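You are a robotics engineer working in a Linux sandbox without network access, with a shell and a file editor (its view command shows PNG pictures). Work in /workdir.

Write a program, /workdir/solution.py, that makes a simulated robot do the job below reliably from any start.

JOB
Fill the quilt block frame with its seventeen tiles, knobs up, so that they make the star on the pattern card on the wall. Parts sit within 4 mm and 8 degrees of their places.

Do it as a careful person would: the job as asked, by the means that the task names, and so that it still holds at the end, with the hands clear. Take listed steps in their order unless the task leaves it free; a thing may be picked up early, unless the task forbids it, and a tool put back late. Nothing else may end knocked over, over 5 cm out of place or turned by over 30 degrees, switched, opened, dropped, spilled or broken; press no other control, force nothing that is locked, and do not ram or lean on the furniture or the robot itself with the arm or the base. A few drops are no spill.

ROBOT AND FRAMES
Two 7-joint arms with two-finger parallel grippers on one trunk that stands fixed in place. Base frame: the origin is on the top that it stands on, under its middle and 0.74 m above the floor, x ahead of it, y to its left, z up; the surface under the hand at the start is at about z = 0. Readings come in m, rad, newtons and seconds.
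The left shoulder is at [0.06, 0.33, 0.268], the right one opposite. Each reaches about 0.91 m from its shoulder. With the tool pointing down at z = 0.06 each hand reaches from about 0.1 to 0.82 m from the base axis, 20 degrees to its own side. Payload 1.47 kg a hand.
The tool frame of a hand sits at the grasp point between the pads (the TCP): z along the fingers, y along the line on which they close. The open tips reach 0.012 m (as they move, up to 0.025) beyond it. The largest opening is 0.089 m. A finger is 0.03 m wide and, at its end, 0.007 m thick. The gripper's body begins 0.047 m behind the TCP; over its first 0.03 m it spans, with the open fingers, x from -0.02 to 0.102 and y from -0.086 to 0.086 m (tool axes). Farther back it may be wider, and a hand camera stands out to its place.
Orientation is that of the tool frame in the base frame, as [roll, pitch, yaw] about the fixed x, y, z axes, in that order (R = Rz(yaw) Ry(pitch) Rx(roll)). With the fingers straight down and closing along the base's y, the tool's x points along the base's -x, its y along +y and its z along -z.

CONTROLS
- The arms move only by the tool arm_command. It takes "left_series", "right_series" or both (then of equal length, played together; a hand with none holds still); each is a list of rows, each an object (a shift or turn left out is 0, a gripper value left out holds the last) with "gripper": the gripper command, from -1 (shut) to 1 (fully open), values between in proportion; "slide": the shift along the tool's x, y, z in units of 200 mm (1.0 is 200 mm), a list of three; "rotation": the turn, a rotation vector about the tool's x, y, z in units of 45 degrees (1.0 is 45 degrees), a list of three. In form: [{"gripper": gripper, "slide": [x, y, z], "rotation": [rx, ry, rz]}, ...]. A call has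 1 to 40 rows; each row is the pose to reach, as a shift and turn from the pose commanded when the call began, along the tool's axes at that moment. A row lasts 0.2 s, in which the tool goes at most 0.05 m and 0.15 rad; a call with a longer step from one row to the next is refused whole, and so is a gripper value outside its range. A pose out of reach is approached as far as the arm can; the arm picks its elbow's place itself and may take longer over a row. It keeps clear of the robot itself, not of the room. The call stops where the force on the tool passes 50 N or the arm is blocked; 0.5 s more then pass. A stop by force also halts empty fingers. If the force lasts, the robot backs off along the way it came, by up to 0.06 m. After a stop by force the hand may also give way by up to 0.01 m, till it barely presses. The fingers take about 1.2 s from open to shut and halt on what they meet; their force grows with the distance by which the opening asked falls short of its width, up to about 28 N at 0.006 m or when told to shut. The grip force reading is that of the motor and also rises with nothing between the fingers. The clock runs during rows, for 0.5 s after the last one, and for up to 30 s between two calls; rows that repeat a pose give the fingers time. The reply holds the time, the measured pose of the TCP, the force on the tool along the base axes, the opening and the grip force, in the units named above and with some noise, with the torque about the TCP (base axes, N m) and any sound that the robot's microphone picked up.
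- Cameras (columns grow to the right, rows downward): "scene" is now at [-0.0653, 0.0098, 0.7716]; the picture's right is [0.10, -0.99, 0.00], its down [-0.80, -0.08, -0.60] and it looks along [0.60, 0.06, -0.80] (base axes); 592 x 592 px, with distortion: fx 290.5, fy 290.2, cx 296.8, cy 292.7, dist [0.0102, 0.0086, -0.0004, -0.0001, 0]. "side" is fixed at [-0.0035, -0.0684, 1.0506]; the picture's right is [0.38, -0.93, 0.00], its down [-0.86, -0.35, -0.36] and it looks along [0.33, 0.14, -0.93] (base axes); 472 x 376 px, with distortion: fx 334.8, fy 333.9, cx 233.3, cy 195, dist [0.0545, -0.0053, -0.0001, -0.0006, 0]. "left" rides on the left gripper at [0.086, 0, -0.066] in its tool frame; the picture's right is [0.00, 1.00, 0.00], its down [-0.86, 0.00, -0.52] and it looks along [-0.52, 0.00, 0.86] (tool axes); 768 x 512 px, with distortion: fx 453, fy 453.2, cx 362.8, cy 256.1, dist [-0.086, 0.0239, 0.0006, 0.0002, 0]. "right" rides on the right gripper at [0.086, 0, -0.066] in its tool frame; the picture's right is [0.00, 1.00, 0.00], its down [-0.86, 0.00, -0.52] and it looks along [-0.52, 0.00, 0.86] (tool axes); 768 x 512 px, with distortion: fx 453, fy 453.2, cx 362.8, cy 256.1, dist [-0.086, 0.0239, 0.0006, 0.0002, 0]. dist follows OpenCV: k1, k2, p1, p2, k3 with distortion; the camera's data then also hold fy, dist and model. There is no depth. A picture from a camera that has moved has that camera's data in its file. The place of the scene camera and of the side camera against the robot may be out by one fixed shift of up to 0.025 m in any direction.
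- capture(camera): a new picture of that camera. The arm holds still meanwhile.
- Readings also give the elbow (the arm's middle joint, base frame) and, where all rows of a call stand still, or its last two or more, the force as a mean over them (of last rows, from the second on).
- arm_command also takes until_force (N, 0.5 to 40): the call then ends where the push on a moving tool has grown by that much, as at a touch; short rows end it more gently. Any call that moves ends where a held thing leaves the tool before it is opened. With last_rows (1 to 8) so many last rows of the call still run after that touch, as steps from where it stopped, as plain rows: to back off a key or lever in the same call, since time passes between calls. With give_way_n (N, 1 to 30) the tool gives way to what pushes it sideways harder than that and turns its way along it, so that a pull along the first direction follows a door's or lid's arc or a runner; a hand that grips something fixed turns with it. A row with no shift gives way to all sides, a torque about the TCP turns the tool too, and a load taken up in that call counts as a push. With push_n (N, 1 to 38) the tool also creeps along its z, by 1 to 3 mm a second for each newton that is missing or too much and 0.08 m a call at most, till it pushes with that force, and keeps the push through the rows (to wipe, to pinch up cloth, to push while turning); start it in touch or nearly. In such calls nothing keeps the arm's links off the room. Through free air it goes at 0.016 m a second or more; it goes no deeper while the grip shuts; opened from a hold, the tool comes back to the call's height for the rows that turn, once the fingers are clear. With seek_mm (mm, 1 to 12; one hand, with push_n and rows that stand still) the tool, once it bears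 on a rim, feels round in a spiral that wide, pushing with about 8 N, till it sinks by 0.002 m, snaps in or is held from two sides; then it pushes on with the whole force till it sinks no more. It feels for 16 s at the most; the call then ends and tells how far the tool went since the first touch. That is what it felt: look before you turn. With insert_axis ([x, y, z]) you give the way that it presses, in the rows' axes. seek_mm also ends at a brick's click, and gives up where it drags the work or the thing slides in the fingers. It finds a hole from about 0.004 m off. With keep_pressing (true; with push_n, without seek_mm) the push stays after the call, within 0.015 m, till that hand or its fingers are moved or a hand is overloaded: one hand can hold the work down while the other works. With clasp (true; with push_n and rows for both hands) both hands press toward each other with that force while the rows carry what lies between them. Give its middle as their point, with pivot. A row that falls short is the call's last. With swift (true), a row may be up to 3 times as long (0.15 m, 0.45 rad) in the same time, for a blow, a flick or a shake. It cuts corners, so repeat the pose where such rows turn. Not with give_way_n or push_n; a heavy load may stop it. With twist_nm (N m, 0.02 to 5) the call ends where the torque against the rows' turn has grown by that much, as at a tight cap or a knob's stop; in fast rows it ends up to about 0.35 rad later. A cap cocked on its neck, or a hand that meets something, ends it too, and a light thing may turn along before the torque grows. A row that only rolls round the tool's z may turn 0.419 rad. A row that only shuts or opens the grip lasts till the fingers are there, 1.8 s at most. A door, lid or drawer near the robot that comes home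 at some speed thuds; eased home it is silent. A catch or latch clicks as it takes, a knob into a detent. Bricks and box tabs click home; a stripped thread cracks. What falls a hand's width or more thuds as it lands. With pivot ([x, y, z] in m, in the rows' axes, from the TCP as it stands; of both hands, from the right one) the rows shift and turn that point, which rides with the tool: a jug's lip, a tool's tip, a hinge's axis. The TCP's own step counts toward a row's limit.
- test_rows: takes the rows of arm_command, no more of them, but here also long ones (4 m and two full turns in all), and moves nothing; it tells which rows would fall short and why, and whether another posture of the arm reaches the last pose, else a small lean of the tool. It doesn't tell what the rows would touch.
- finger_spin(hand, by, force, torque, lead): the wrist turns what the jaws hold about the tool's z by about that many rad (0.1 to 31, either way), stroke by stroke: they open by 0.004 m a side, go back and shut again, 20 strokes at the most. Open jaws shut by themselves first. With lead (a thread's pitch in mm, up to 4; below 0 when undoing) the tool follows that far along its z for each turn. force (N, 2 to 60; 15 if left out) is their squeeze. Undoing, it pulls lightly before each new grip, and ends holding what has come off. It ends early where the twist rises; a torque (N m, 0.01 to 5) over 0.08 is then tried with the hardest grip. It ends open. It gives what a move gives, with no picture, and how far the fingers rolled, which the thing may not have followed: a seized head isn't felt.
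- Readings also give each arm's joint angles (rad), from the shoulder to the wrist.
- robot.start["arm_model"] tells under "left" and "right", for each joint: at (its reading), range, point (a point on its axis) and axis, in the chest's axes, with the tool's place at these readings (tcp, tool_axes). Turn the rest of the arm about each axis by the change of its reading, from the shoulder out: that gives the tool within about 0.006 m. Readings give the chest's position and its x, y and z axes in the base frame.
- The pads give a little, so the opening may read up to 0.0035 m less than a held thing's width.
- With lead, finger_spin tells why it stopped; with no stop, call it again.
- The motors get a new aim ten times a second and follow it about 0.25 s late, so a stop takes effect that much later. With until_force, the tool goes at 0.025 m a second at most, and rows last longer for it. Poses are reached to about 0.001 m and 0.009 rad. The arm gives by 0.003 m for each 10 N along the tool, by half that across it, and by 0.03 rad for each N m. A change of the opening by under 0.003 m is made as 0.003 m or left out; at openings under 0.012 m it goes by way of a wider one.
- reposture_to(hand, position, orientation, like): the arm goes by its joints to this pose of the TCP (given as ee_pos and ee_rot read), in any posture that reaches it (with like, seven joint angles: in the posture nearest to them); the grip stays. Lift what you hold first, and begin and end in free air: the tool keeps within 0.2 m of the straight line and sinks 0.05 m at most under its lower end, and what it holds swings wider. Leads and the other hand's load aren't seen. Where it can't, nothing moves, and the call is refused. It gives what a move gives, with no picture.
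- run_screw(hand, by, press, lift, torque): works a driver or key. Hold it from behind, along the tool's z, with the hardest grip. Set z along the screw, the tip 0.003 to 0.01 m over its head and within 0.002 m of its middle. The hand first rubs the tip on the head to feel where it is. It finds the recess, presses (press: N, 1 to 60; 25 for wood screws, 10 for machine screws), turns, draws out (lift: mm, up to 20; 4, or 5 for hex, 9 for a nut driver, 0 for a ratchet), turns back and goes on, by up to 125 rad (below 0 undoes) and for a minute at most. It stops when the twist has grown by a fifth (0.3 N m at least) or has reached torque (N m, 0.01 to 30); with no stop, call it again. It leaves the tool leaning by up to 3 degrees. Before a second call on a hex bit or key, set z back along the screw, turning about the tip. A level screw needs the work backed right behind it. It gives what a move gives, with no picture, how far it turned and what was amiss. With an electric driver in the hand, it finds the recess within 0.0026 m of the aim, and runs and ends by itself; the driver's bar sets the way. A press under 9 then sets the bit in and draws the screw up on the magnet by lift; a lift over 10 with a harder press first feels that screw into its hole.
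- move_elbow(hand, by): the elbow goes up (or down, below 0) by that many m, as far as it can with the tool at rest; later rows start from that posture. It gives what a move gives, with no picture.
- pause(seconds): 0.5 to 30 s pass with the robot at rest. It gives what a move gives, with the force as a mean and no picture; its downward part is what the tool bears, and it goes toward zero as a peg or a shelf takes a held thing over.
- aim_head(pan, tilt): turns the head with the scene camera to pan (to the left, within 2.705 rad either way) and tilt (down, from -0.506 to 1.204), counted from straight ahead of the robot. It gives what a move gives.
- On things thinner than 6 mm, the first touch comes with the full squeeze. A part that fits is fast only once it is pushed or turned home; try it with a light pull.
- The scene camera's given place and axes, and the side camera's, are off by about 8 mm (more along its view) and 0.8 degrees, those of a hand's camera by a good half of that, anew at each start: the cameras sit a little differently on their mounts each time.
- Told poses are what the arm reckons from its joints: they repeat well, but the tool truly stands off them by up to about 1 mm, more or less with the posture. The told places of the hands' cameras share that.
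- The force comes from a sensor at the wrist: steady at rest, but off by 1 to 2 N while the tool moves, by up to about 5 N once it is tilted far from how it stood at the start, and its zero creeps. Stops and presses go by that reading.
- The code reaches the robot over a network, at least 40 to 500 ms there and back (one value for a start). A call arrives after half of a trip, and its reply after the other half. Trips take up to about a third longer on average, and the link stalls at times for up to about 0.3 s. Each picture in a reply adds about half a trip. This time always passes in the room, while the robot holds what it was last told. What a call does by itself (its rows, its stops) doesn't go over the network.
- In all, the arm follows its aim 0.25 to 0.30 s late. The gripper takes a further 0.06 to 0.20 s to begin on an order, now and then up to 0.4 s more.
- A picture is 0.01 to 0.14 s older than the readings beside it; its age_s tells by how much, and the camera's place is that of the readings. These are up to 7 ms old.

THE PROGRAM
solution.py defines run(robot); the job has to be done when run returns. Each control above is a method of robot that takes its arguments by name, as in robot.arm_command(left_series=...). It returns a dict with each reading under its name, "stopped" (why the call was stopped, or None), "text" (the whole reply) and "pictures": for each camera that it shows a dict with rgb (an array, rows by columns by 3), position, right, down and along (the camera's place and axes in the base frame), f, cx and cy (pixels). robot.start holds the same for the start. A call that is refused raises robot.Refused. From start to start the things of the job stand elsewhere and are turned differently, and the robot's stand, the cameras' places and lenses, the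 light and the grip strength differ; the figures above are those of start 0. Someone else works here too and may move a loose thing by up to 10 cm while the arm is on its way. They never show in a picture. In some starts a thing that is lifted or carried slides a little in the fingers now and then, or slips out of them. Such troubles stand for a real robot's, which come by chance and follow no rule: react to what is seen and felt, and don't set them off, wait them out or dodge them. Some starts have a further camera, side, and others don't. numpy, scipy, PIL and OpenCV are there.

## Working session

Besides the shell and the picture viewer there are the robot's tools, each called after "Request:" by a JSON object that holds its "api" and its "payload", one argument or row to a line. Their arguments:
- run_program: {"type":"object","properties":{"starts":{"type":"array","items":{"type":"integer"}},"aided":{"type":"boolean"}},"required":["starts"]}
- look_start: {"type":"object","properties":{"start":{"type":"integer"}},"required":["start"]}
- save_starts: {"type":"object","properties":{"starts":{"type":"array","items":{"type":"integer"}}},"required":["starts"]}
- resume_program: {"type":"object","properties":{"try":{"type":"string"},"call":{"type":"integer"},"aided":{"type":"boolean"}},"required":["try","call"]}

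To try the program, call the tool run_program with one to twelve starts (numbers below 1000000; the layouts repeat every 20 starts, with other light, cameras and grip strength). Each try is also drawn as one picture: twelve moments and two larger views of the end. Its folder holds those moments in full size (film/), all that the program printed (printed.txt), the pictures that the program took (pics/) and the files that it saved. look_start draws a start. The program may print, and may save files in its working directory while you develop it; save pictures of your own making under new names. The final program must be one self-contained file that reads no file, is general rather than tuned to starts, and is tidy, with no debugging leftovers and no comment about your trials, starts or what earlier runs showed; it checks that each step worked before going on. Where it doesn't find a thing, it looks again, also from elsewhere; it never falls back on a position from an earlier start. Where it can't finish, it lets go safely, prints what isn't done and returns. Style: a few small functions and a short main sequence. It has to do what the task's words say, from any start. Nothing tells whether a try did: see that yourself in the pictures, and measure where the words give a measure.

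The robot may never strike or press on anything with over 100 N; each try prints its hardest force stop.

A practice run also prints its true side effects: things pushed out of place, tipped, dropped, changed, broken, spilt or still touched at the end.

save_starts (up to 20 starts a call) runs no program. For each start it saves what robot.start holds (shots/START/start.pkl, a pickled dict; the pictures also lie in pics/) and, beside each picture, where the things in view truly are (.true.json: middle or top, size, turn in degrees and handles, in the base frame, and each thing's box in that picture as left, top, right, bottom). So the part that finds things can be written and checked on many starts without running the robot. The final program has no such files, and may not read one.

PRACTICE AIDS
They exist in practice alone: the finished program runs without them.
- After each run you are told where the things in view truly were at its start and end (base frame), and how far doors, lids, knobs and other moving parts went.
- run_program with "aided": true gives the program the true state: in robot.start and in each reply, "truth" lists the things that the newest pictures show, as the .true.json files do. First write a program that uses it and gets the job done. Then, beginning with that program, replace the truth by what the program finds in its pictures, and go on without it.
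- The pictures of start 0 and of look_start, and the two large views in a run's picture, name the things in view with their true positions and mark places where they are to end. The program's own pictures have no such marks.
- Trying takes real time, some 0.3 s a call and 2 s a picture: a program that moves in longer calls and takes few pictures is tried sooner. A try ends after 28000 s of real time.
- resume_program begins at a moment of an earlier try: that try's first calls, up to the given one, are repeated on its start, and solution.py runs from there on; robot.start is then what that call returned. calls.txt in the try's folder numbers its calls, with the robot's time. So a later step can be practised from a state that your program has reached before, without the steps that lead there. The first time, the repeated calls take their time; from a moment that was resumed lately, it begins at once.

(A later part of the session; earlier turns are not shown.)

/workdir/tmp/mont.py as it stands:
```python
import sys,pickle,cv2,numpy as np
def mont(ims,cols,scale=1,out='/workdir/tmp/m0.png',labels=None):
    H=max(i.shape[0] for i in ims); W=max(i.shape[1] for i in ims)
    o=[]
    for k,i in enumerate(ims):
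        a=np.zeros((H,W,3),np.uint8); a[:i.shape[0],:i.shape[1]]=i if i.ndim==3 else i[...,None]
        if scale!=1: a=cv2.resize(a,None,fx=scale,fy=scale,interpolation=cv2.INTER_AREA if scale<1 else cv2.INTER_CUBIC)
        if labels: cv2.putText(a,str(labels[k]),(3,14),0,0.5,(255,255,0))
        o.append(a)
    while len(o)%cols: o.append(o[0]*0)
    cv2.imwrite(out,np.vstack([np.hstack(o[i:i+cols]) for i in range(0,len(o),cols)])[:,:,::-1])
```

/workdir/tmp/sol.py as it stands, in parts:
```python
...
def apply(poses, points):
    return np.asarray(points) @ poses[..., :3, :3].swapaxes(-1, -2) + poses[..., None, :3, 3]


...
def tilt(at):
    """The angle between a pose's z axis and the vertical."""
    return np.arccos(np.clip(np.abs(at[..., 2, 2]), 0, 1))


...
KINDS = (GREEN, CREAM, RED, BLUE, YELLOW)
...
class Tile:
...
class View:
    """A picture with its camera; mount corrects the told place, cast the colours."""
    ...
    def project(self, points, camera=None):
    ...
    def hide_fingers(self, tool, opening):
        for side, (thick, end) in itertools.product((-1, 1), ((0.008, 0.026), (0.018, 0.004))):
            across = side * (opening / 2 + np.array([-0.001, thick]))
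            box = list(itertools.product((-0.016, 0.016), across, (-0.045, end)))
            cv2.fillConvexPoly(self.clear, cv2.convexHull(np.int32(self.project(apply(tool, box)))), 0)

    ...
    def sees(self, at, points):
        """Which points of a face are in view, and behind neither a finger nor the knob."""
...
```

```bash
cd /workdir && grep -E "CAL|SURVEY|SETBACK|HELD|PICK|END" runs/007_start0/out.txt | cut -c1-170; grep -E "refine yello" runs/007_start0/out.txt | cut -c1-130 | head -20;  grep -E "^ \[" runs/007_start0/out.txt | cut -c1-450 | tail -22 | head -8
```

```text
  19 CAL (339.9 -0.3 25.0 y-0.1 t0.0) (1.9 0.8 -5.4 y-0.3 t0.7) 0.9540229885057471
  33 CAL (340.3 -0.2 25.0 y-0.0 t0.0) (3.9 1.3 3.5 y-0.0 t0.3) 0.9676375404530745
  70 SURVEY 16 + 0 c(365.2 354.2 18.0 y-107.0 t0.3) c(203.1 193.1 18.6 y15.0 t0.1) c(329.9 214.8 18.3 y-0.0 t0.3) r(518.2 324.3 18.5 y-164.6 t1.3) b(404.7 450.8 18.4 y58.
PICK right green square (238.2 -190.0 18.9 y89.8 t0.3) seat (75.0 75.0 1.0 y0.0 t0.0) grip (1.2 -1.2 29.1 y-135.0 t8.6) (0.0 -0.0 29.2 y-135.0 t0.0)
  86   HELD (0.0 -0.0 29.2 y-135.0 t0.0) -> (-0.1 -0.0 29.0 y-135.3 t1.0)
PICK right green square (475.0 -190.3 18.9 y-0.1 t0.4) seat (-75.0 75.0 1.0 y90.0 t0.0) grip (0.0 0.0 27.0 y0.0 t0.0) (0.0 0.0 27.0 y0.0 t0.0)
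 110   HELD (0.0 -0.0 27.0 y-0.0 t0.0) -> (-0.2 0.1 25.8 y-0.1 t1.3)
PICK right green square (218.9 -389.2 18.5 y43.3 t0.2) seat (-75.0 -75.0 1.0 y180.0 t0.0) grip (2.0 -3.5 30.9 y-150.0 t17.2) (0.0 -0.0 31.5 y-150.0 t0.0)
 137   HELD (-0.0 -0.0 31.5 y-150.0 t0.0) -> (-1.5 0.3 32.2 y-148.9 t4.0)
PICK right green square (420.4 -433.4 18.3 y58.7 t0.4) seat (75.0 -75.0 1.0 y-90.0 t0.0) grip (0.0 0.0 27.0 y-60.0 t0.0) (0.0 0.0 27.0 y-60.0 t0.0)
 162   HELD (0.0 -0.0 27.0 y-60.0 t0.0) -> (1.4 -0.0 26.3 y-60.1 t1.3)
PICK left cream triangle (329.9 214.8 18.3 y-0.0 t0.3) seat (83.3 0.0 1.0 y0.0 t0.0) grip (0.0 0.0 27.0 y-30.0 t0.0) (0.0 0.0 27.0 y-30.0 t0.0)
 188   HELD (-0.0 -0.0 27.0 y-30.0 t0.0) -> (-0.8 -0.3 27.5 y-30.9 t1.8)
PICK left cream triangle (203.1 193.1 18.6 y15.0 t0.1) seat (0.0 83.3 1.0 y90.0 t0.0) grip (3.5 -2.0 30.9 y-120.0 t17.2) (0.0 -0.0 31.5 y-120.0 t0.0)
 211   HELD (0.0 -0.0 31.5 y-120.0 t0.0) -> (3.1 -0.3 28.6 y-123.0 t11.5)
 219   HELD (3.1 -0.3 28.6 y-123.0 t11.5) -> (4.1 -0.6 27.7 y-126.3 t12.7)
 225   HELD (4.1 -0.6 27.7 y-126.3 t12.7) -> (6.7 -0.0 27.6 y-127.0 t20.3)
 232   HELD (6.7 -0.0 27.6 y-127.0 t20.3) -> (7.9 -0.1 27.2 y-127.0 t22.4)
 239   HELD (7.9 -0.1 27.2 y-127.0 t22.4) -> (10.5 0.6 26.6 y-126.8 t29.1)
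SETBACK a cream triangle has tipped in the fingers
 292 SURVEY 11 + 5 c(319.9 220.4 18.7 y93.1 t0.5) c(365.4 354.0 19.0 y-106.8 t0.6) c(185.2 434.5 17.1 y170.4 t8.7) r(518.4 324.4 19.7 y-164.5 t1.5) b(404.3 451.0 19.4 y57
PICK left cream triangle (319.9 220.4 18.7 y93.1 t0.5) seat (0.0 83.3 1.0 y90.0 t0.0) grip (0.0 -0.0 27.0 y-120.0 t0.0) (0.0 -0.0 27.0 y-120.0 t0.0)
 306   HELD (-0.0 -0.0 27.0 y-120.0 t0.0) -> (0.6 -0.2 26.9 y-120.0 t0.4)
PICK left cream triangle (365.4 354.0 19.0 y-106.8 t0.6) seat (-83.3 0.0 1.0 y180.0 t0.0) grip (-0.0 -0.0 27.0 y120.0 t0.0) (-0.0 -0.0 27.0 y120.0 t0.0)
 327   HELD (-0.0 -0.0 27.0 y120.0 t0.0) -> (-0.2 -0.3 27.4 y120.1 t0.5)
PICK left cream triangle (185.2 434.5 17.1 y170.4 t8.7) seat (-0.0 -83.3 1.0 y-90.0 t0.0) grip (-3.5 -4.1 32.2 y-71.6 t20.6) (0.8 -2.9 32.9 y-75.0 t11.5)
 358   HELD (3.6 -0.0 32.8 y-75.3 t11.5) -> (4.6 -0.2 32.4 y-73.4 t11.3)
PICK right blue triangle (315.1 -185.4 18.6 y44.6 t1.2) seat (66.7 33.3 1.0 y-45.0 t0.0) grip (-0.0 0.0 27.0 y30.0 t0.0) (-0.0 0.0 27.0 y30.0 t0.0)
 384   HELD (0.0 -0.0 27.0 y30.0 t0.0) -> (0.1 -0.2 27.0 y29.7 t0.3)
PICK right blue triangle (507.6 -299.5 18.3 y-26.0 t1.2) seat (-33.3 66.7 1.0 y45.0 t0.0) grip (-0.0 0.0 27.0 y15.0 t0.0) (-0.0 0.0 27.0 y15.0 t0.0)
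 407   HELD (-0.0 -0.0 27.0 y15.0 t0.0) -> (0.4 0.2 26.7 y14.9 t0.5)
PICK right blue triangle (319.0 -380.3 19.2 y-45.1 t1.8) seat (-66.7 -33.3 1.0 y135.0 t0.0) grip (0.0 0.0 27.0 y-15.0 t0.0) (0.0 0.0 27.0 y-15.0 t0.0)
 435   HELD (-0.0 -0.0 27.0 y-15.0 t0.0) -> (-0.0 0.2 26.9 y-15.4 t0.7)
PICK left blue triangle (404.3 451.0 19.4 y57.8 t1.4) seat (33.3 -66.7 1.0 y-135.0 t0.0) grip (-0.0 0.0 27.0 y15.0 t0.0) (-0.0 0.0 27.0 y15.0 t0.0)
 462   HELD (-0.0 -0.0 27.0 y15.0 t0.0) -> (0.2 -0.6 27.5 y15.0 t1.1)
PICK right red triangle (405.1 -190.3 19.7 y134.9 t1.7) seat (66.7 -33.3 1.0 y45.0 t0.0) grip (0.0 0.0 27.0 y-60.0 t0.0) (0.0 0.0 27.0 y-60.0 t0.0)
 488   HELD (0.0 -0.0 27.0 y-60.0 t0.0) -> (1.5 0.4 27.2 y-59.7 t1.0)
PICK right red triangle (278.0 -284.0 19.3 y6.5 t1.5) seat (33.3 66.7 1.0 y135.0 t0.0) grip (1.5 0.8 29.1 y-60.0 t8.6) (0.0 0.0 29.2 y-60.0 t0.0)
 513   HELD (0.0 -0.0 29.2 y-60.0 t0.0) -> (-1.2 0.7 29.1 y-57.5 t0.3)
PICK right red triangle (405.3 -350.4 19.0 y-44.8 t0.9) seat (-66.7 33.3 1.0 y-135.0 t0.0) grip (-0.0 -0.0 27.0 y120.0 t0.0) (-0.0 -0.0 27.0 y120.0 t0.0)
 543   HELD (-0.0 -0.0 27.0 y120.0 t0.0) -> (0.2 -0.3 26.3 y120.2 t0.3)
PICK left red triangle (518.4 324.4 19.7 y-164.5 t1.5) seat (-33.3 -66.7 1.0 y-45.0 t0.0) grip (-0.0 0.0 27.0 y75.0 t0.0) (-0.0 0.0 27.0 y75.0 t0.0)
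 576   HELD (-0.0 -0.0 27.0 y75.0 t0.0) -> (-0.2 -0.3 27.0 y74.8 t0.2)
SETBACK no loose yellow square is in view
 624 SURVEY 5 + 16 c(253.8 21.3 21.5 y126.8 t86.5) c(425.6 26.8 5.3 y95.7 t86.4) y(481.6 193.3 19.4 y-70.2 t0.3) c(42.7 3.3 16.1 y-43.6 t86.3) r(403.3 -14.8 13.8 y93.8 t8
PICK left yellow square (481.6 193.3 19.4 y-70.2 t0.3) seat (0.0 0.0 1.0 y0.0 t0.0) grip (-0.0 0.0 27.0 y45.0 t0.0) (-0.0 0.0 27.0 y45.0 t0.0)
 639   HELD (-0.0 -0.0 27.0 y45.0 t0.0) -> (-0.1 -0.4 27.5 y44.7 t0.2)
SETBACK a tile does not sit right
 692 SURVEY 1 + 16 y(339.8 -2.0 25.1 y89.6 t2.1)
PICK right yellow square (339.8 -2.0 25.1 y89.6 t2.1) seat (0.0 0.0 1.0 y0.0 t0.0) grip (0.0 0.0 27.0 y-45.0 t0.0) (0.0 0.0 27.0 y-45.0 t0.0)
 705   HELD (-0.0 -0.0 27.0 y-45.0 t0.0) -> (-1.0 0.2 27.9 y-45.2 t2.1)
SETBACK a tile does not sit right
 758 SURVEY 1 + 16 y(341.6 1.1 25.6 y179.9 t2.1)
PICK left yellow square (341.6 1.1 25.6 y179.9 t2.1) seat (0.0 0.0 1.0 y0.0 t0.0) grip (-0.0 -0.0 27.0 y135.0 t0.0) (-0.0 -0.0 27.0 y135.0 t0.0)
 769   HELD (0.0 -0.0 27.0 y135.0 t0.0) -> (0.3 -0.1 25.4 y135.0 t2.2)
SETBACK a tile does not sit right
 817 SURVEY 3 + 16 y(339.9 0.9 25.7 y-0.1 t1.8) r(401.9 -21.1 17.4 y95.6 t82.8) r(285.9 -68.0 19.5 y47.9 t69.9)
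PICK left yellow square (339.9 0.9 25.7 y-0.1 t1.8) seat (0.0 0.0 1.0 y0.0 t0.0) grip (0.0 0.0 27.0 y-45.0 t0.0) (0.0 0.0 27.0 y-45.0 t0.0)
 829   HELD (-0.0 -0.0 27.0 y-45.0 t0.0) -> (-1.2 -0.4 29.0 y-44.5 t1.2)
SETBACK a tile does not sit right
 874 SURVEY 4 + 16 r(277.0 15.9 16.5 y-76.2 t75.5) c(50.1 21.4 16.8 y32.0 t89.1) c(269.3 -10.5 20.2 y-110.1 t86.4) y(342.2 -1.2 27.7 y-90.3 t1.9)
PICK right yellow square (342.2 -1.2 27.7 y-90.3 t1.9) seat (0.0 0.0 1.0 y0.0 t0.0) grip (-0.0 -0.0 27.0 y135.0 t0.0) (-0.0 -0.0 27.0 y135.0 t0.0)
 883   HELD (0.0 -0.0 27.0 y135.0 t0.0) -> (0.3 0.5 27.1 y135.1 t1.0)
SETBACK a tile does not sit right
 926 SURVEY 0 + 16
SETBACK no loose yellow square is in view
 929 END
  49       refine yello 3 (481.1 192.6 18.1 y-161.0 t1.7) -> (480.6 192.8 19.6 y-159.7 t1.3) 0.84
  49       refine yello 3 (489.6 157.0 12.2 y18.2 t1.6) -> (495.2 152.9 19.6 y20.1 t0.5) 0.21
  49       refine yello 3 (435.7 158.5 15.0 y143.7 t70.2) -> (435.2 158.0 15.1 y142.1 t70.6) 0.32
  49       refine yello 6 (463.5 184.6 23.0 y23.8 t9.6) -> (459.4 185.1 19.7 y20.1 t1.4) 0.31
  49       refine yello 6 (449.3 202.4 12.7 y145.9 t79.8) -> (451.5 205.2 10.0 y146.3 t79.4) 0.18
  49       refine yello 3 (502.7 201.6 30.1 y172.0 t12.2) -> (501.2 202.0 30.1 y173.1 t11.5) 0.05
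  50       refine yello 3 (508.3 242.2 20.4 y149.3 t68.6) -> (508.4 241.8 20.6 y143.5 t68.3) 0.17
 272       refine yello 6 (481.9 192.5 18.5 y-160.1 t2.2) -> (481.1 193.4 19.9 y-160.2 t0.8) 0.64
 272       refine yello 6 (474.9 194.7 19.7 y-118.6 t66.0) -> (474.2 196.6 17.2 y-134.0 t73.8) 0.21
 272       refine yello 6 (487.1 191.8 17.0 y10.6 t9.1) -> (481.1 193.1 20.3 y19.8 t0.8) 0.66
 272       refine yello 6 (486.7 188.6 24.1 y139.9 t87.8) -> (485.2 190.0 23.5 y138.8 t87.7) 0.20
 273       refine yello 6 (467.1 174.2 8.2 y-27.1 t11.3) -> (467.7 172.5 7.3 y-27.0 t8.9) 0.06
 273       refine yello 6 (457.2 141.6 14.5 y-29.6 t57.5) -> (457.3 142.2 13.9 y-36.5 t56.4) 0.07
 273       refine yello 6 (483.6 203.9 11.9 y170.9 t9.3) -> (482.4 202.3 15.3 y176.6 t6.8) 0.07
 273       refine yello 6 (507.0 221.7 13.5 y28.0 t82.9) -> (505.9 222.2 12.5 y31.7 t81.6) 0.10
 603       refine yello 4 (481.6 192.1 18.7 y-70.0 t2.2) -> (481.6 193.3 19.4 y-70.2 t0.3) 0.87
 603       refine yello 4 (525.0 158.3 19.8 y-41.3 t21.5) -> (524.7 160.3 20.8 y-40.2 t18.8) 0.10
 603       refine yello 4 (536.0 185.1 27.9 y129.0 t86.6) -> (537.1 187.9 28.9 y38.3 t87.5) 0.21
 603       refine yello 4 (460.3 198.8 15.8 y-116.6 t27.9) -> (461.1 198.8 15.1 y-120.6 t28.8) 0.07
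 604       refine yello 4 (450.7 196.2 18.1 y155.0 t77.6) -> (452.4 196.9 19.5 y138.6 t79.4) 0.20
 [g -0.2 -0.6 y-0.4 s0.95] [g 0.1 -0.4 y-0.1 s1.00] [g 0.1 0.4 y0.3 s1.00] [g -0.4 1.0 y0.0 s1.00] [c -0.5 -0.5 y0.1 s1.00] [c -0.9 -0.4 y0.0 s1.00] [c 0.5 0.6 y-0.1 s1.00] [c 0.2 0.6 y-0.1 s0.92] [b 0.6 0.1 y0.1 s1.00] [b -1.2 0.4 y-0.2 s1.00] [b -0.9 -0.6 y0.5 s1.00] [b -0.2 0.0 y-0.3 s1.00] [r -0.1 -0.6 y-1.1 s0.94] 499 
 [g -2.9 -0.7 y-0.8 s0.89] [g 0.1 -0.6 y0.0 s1.00] [g 0.1 0.2 y0.4 s1.00] [g -0.4 0.8 y0.0 s0.99] [c -0.5 -0.7 y0.1 s1.00] [c -1.1 -0.6 y-0.1 s1.00] [c 0.4 0.4 y0.1 s0.98] [c 0.2 0.6 y-0.3 s0.92] [b 0.5 -0.1 y0.3 s1.00] [b -1.2 0.1 y-0.2 s1.00] [b -0.9 -0.7 y0.6 s1.00] [b -0.2 -0.1 y-0.2 s1.00] [r -0.1 -0.8 y-1.1 s0.92] [r -0.6 0.0 y-1.1 s0.91] 525     post r (320.6 26.9 219.8 y125.9 t0.2) [0.913, -0.082, 0.028, 2.157, -0.002, 1.066, -1.255] F [0
 [g -1.0 -0.5 y0.0 s0.74] 526 
 [g -2.8 -0.8 y-0.8 s0.89] [g 0.4 -1.2 y0.1 s0.76] [g 0.4 0.2 y0.4 s1.00] [g -0.2 0.9 y-0.0 s1.00] [c -0.4 -0.7 y0.1 s1.00] [c -0.9 -0.6 y-0.1 s1.00] [c 0.5 0.1 y-0.2 s0.93] [c 0.3 0.5 y-0.3 s0.92] [b 0.7 -0.1 y0.2 s1.00] [b -0.9 -0.0 y0.3 s0.98] [b -0.6 -0.7 y0.6 s1.00] [b -0.1 -0.1 y-0.2 s1.00] [r 0.0 -0.9 y-1.0 s0.94] [r -0.4 -0.0 y-1.1 s0.94] [r 0.4 0.0 y-0.7 s0.94] 555     post r (320.3 27.2 220.1 y126.3 t0.2) [0.867, -0.084, 0.073, 2.161, 0
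 [g -0.8 -0.7 y0.1 s0.83] 557     post r (420.7 -359.8 275.3 y0.2 t0.1) [-0.08, -0.389, -0.002, 2.288, -0.002, 1.246, -0.084] F [0.3, 0.3, 0.3] w 0.0273 clk 606.3  
 [g -0.4 -0.1 y0.1 s0.75] [g 0.5 -0.9 y-0.3 s0.96] [g 1.6 0.8 y0.1 s1.00] [g 0.0 2.9 y-0.3 s0.84] [c -0.2 -0.2 y0.0 s1.00] [c -0.6 -0.0 y0.0 s0.93] [c 0.5 0.5 y-0.1 s0.92] [c 0.8 0.8 y0.0 s0.94] [b 0.7 0.5 y0.5 s1.00] [b -0.9 0.5 y0.3 s1.00] [b -0.4 0.0 y0.6 s1.00] [b 0.3 0.3 y-0.3 s1.00] [r -0.1 0.6 y-1.3 s0.96] [r 0.6 1.2 y-0.7 s0.90] [r 0.8 0.6 y-0.6 s0.98] [r -0.3 -0.2 y0.6 s0.82] 589     post l (319.5 -28.8 220.3 y-126.3 t0.0) [0.892, -0.079
 [g 0.4 0.9 y0.0 s0.76] 590 
 [g -0.2 -0.2 y0.2 s0.75] [g 0.6 -1.0 y-0.3 s0.97] [g 1.7 0.7 y0.2 s1.00] [g 0.2 2.8 y-0.2 s0.85] [c -0.1 -0.3 y0.1 s1.00] [c -0.6 -0.1 y-0.1 s0.93] [c 0.7 0.3 y-0.2 s0.92] [c 1.0 0.7 y0.1 s0.96] [b 0.1 0.2 y0.3 s1.00] [b -0.3 -0.7 y0.0 s1.00] [b 1.0 0.2 y0.9 s0.90] [b 0.3 0.6 y-0.1 s1.00] [r -0.2 0.6 y-1.4 s0.94] [r -0.0 0.9 y-1.5 s0.84] [r 1.1 0.5 y-0.9 s0.81] [r 0.0 0.2 y-0.1 s0.80] [y 1.9 -0.5 y-0.4 s0.28] 650     post l (319.9 -28.3 220.6 y-
```

View /workdir/runs/007_start0/film.png

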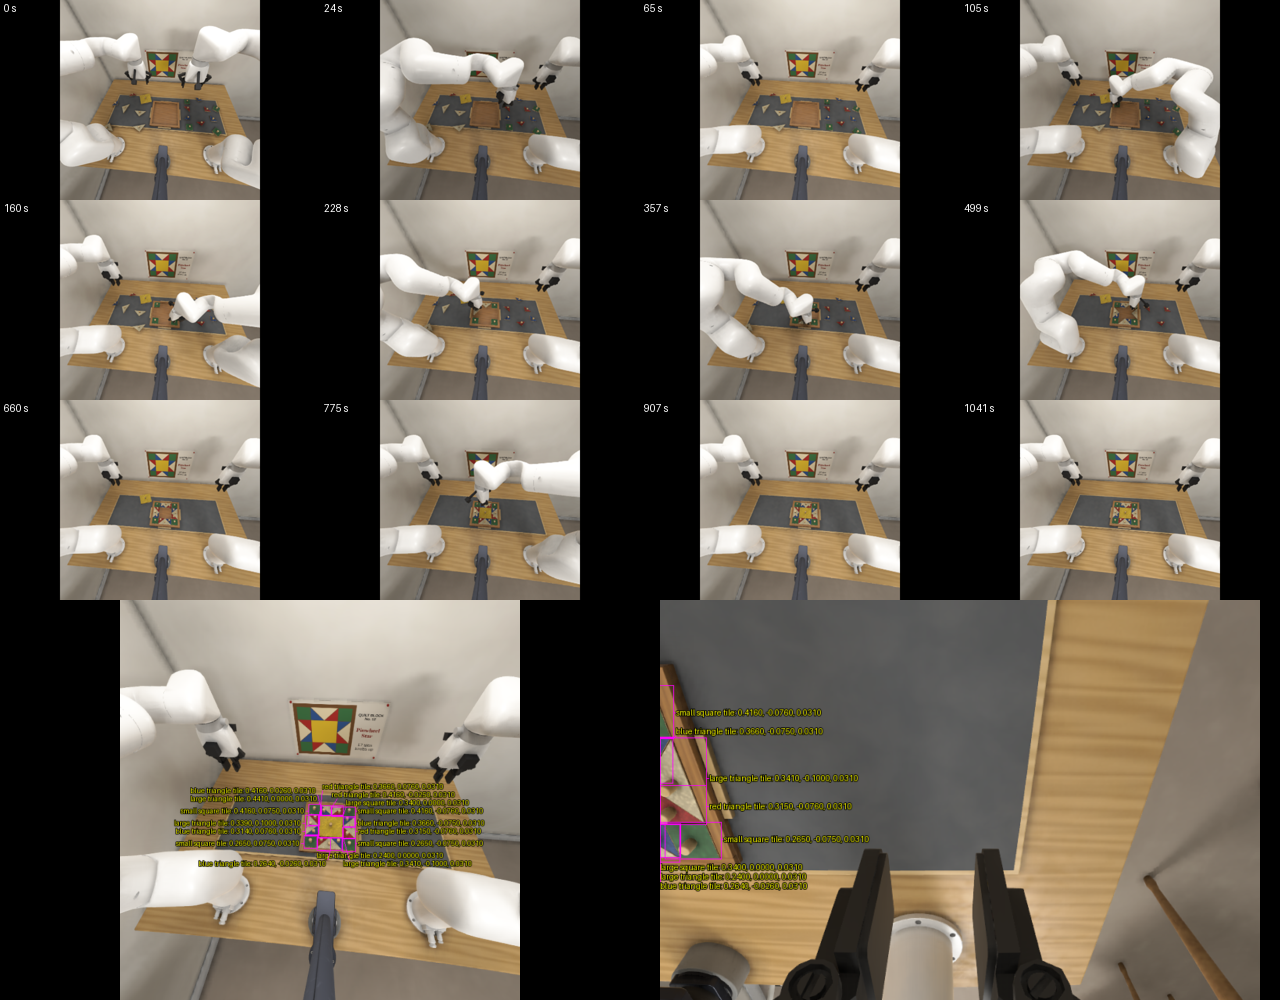

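```bash
cd /workdir && cat > tmp/ds.py <<'E'
import sys,pickle,time,glob,json; sys.path[:0]=['/workdir/tmp']
from sol import *
from mont import mont
np.set_printoptions(precision=2,suppress=True,linewidth=170)
def ps(p): return "(%.1f %.1f %.1f y%.1f t%.1f)" % (*(p[:3, 3] * 1000), np.degrees(np.arctan2(p[1, 0], p[0, 0])), np.degrees(tilt(p)))
class Run:
    def __init__(s,name):
        s.d=sorted(glob.glob(f'/workdir/runs/{name}'))[-1]; s.L=pickle.load(open(s.d+'/log.pkl','rb'))
        s.f=sorted((f for f in glob.glob(s.d+'/pics/*.png') if f.endswith(('left.png','right.png')) and '/000_' not in f),key=lambda f:int(f.split('/')[-1].split('_')[0]))
        if len(s.f)!=len(s.L): print('count',len(s.f),len(s.L))
    def view(s,n):
        l=s.L[n]; p=dict(l['pic']); p['rgb']=(cv2.imread(s.f[n]) if p['rgb'] is None else cv2.imdecode(p['rgb'],1))[...,::-1].copy(); assert int(p['rgb'].sum())==l['sum']
        v=View(p,l['mount'],l['cast']); v.hide_fingers(l['tool'],l['w']); v.n=n; v.tool=l['tool']; return v
def crop(v,tiles,c,r=120,size=500,gamma=.7):
    s=size/2/r
    uv=v.project(np.array([c]))[0]; x0,y0=int(uv[0])-r,int(uv[1])-r
    M=np.float32([[s,0,-x0*s],[0,s,-y0*s]])
    im=cv2.warpAffine(np.uint8(255*(v.picture['rgb']/255.)**gamma),M,(size,size),flags=cv2.INTER_CUBIC)
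    for t,col in zip(tiles,[(255,0,255),(0,255,255)]*20):
        for p in v.project(apply(t.pose,t.kind.points))[v.sees(t.pose,t.kind.points)]: cv2.circle(im,(int(round((p[0]-x0)*s)),int(round((p[1]-y0)*s))),1,col,-1)
    return im
def showfit(R,n,i=-1,r=120,size=500):
    k,a,b,s,ns,_=R.L[n]['fits'][i]; return crop(R.view(n),[Tile(KINDS[k],b),Tile(KINDS[k],a)],b[:3,3],r,size)
E
grep -B3 -E "HELD" runs/007_start0/out.txt | grep -E "look" | awk '{printf $3" "}'; echo; grep -A14 "^ 211   HELD" runs/007_start0/out.txt | cut -c1-230; grep -B1 "y 1.9 -0.5" runs/007_start0/out.txt | cut -c1-40; ls runs/007_start0/pics | wc -l; du -sh runs/007_start0; grep -c look runs/007_start0/out.txt
```

```text
25 28 31 34 37 40 41 42 43 44 59 62 65 68 71 74 77 80 83 87 91 107 124 141 158 175 
 211   HELD (0.0 -0.0 31.5 y-120.0 t0.0) -> (3.1 -0.3 28.6 y-123.0 t11.5)
 212     cmd2 l (342.9 77.5 99.5 y-33.5 t11.5) [0.414, 0.047, 0.298, 2.361, 0.024, 0.934, 0.113] F [0.1, 0.6, 0.1] w 0.0127 clk 228.9  
 216     cmd17 l (343.0 76.7 59.0 y-33.5 t11.4) [0.419, 0.145, 0.295, 2.388, -0.012, 0.812, 0.141] F [-0.5, 1.0, 0.6] w 0.0127 clk 232.7 stopped in row 16 (left hand): the force on the tool changed by as much as was asked; the com
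 218     cmd4 l (342.5 77.5 98.8 y-33.5 t11.4) [0.412, 0.047, 0.302, 2.363, 0.024, 0.93, 0.115] F [0.1, 0.4, 0.2] w 0.0127 clk 234.1  
 219     look 41
 219       refine cream 1 (340.3 79.0 70.1 y90.0 t0.2) -> (340.1 79.4 70.4 y91.7 t3.3) 0.79
 219       refine cream 1 (342.7 78.3 70.3 y97.3 t7.3) -> (341.5 78.6 70.8 y94.0 t5.1) 0.76
 219   HELD (3.1 -0.3 28.6 y-123.0 t11.5) -> (4.1 -0.6 27.7 y-126.3 t12.7)
 220     cmd1 l (341.5 74.4 98.2 y-36.7 t12.4) [0.445, 0.065, 0.323, 2.344, -0.093, 0.949, 0.182] F [0.1, 0.7, 0.3] w 0.0127 clk 235.1  
 223     cmd17 l (340.6 74.7 59.2 y-36.6 t12.5) [0.449, 0.155, 0.314, 2.374, -0.136, 0.838, 0.22] F [-0.1, 0.6, -0.1] w 0.0127 clk 238.8 stopped in row 15 (left hand): the force on the tool changed by as much as was asked; the com
 224     cmd4 l (340.7 74.7 98.8 y-36.6 t12.4) [0.442, 0.061, 0.325, 2.347, -0.089, 0.951, 0.18] F [-0.1, 0.8, 0.0] w 0.0127 clk 240.2  
 225     look 42
 225       refine cream 1 (341.2 77.8 70.9 y89.8 t0.3) -> (340.7 77.8 70.8 y88.9 t0.2) 0.79
 225       refine cream 1 (341.9 75.2 70.0 y91.8 t8.4) -> (342.8 75.8 70.5 y91.4 t7.9) 0.79
 225   HELD (4.1 -0.6 27.7 y-126.3 t12.7) -> (6.7 -0.0 27.6 y-127.0 t20.3)
 648     look 108
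 [g -0.2 -0.2 y0.2 s0.75] [g 0.6 -1.0 y-
394
101M	runs/007_start0
191
```

```bash
cd /workdir/tmp && python3 - <<'E'
from ds import *
R=Run('007_start0')
fr=R.L[108]['frame'][:3,3]
def insp(n): return crop(R.view(n),[Tile(KINDS[f[0]],f[2]) for f in R.L[n]['fits']],fr,230,500)
mont([showfit(R,40,r=200),showfit(R,37,r=200),showfit(R,107,r=330),showfit(R,108,r=110),showfit(R,108,3,r=60),insp(108),showfit(R,106,r=200),showfit(R,31,r=180),showfit(R,80,r=180)],3)
E
```

```text
(no output)
```

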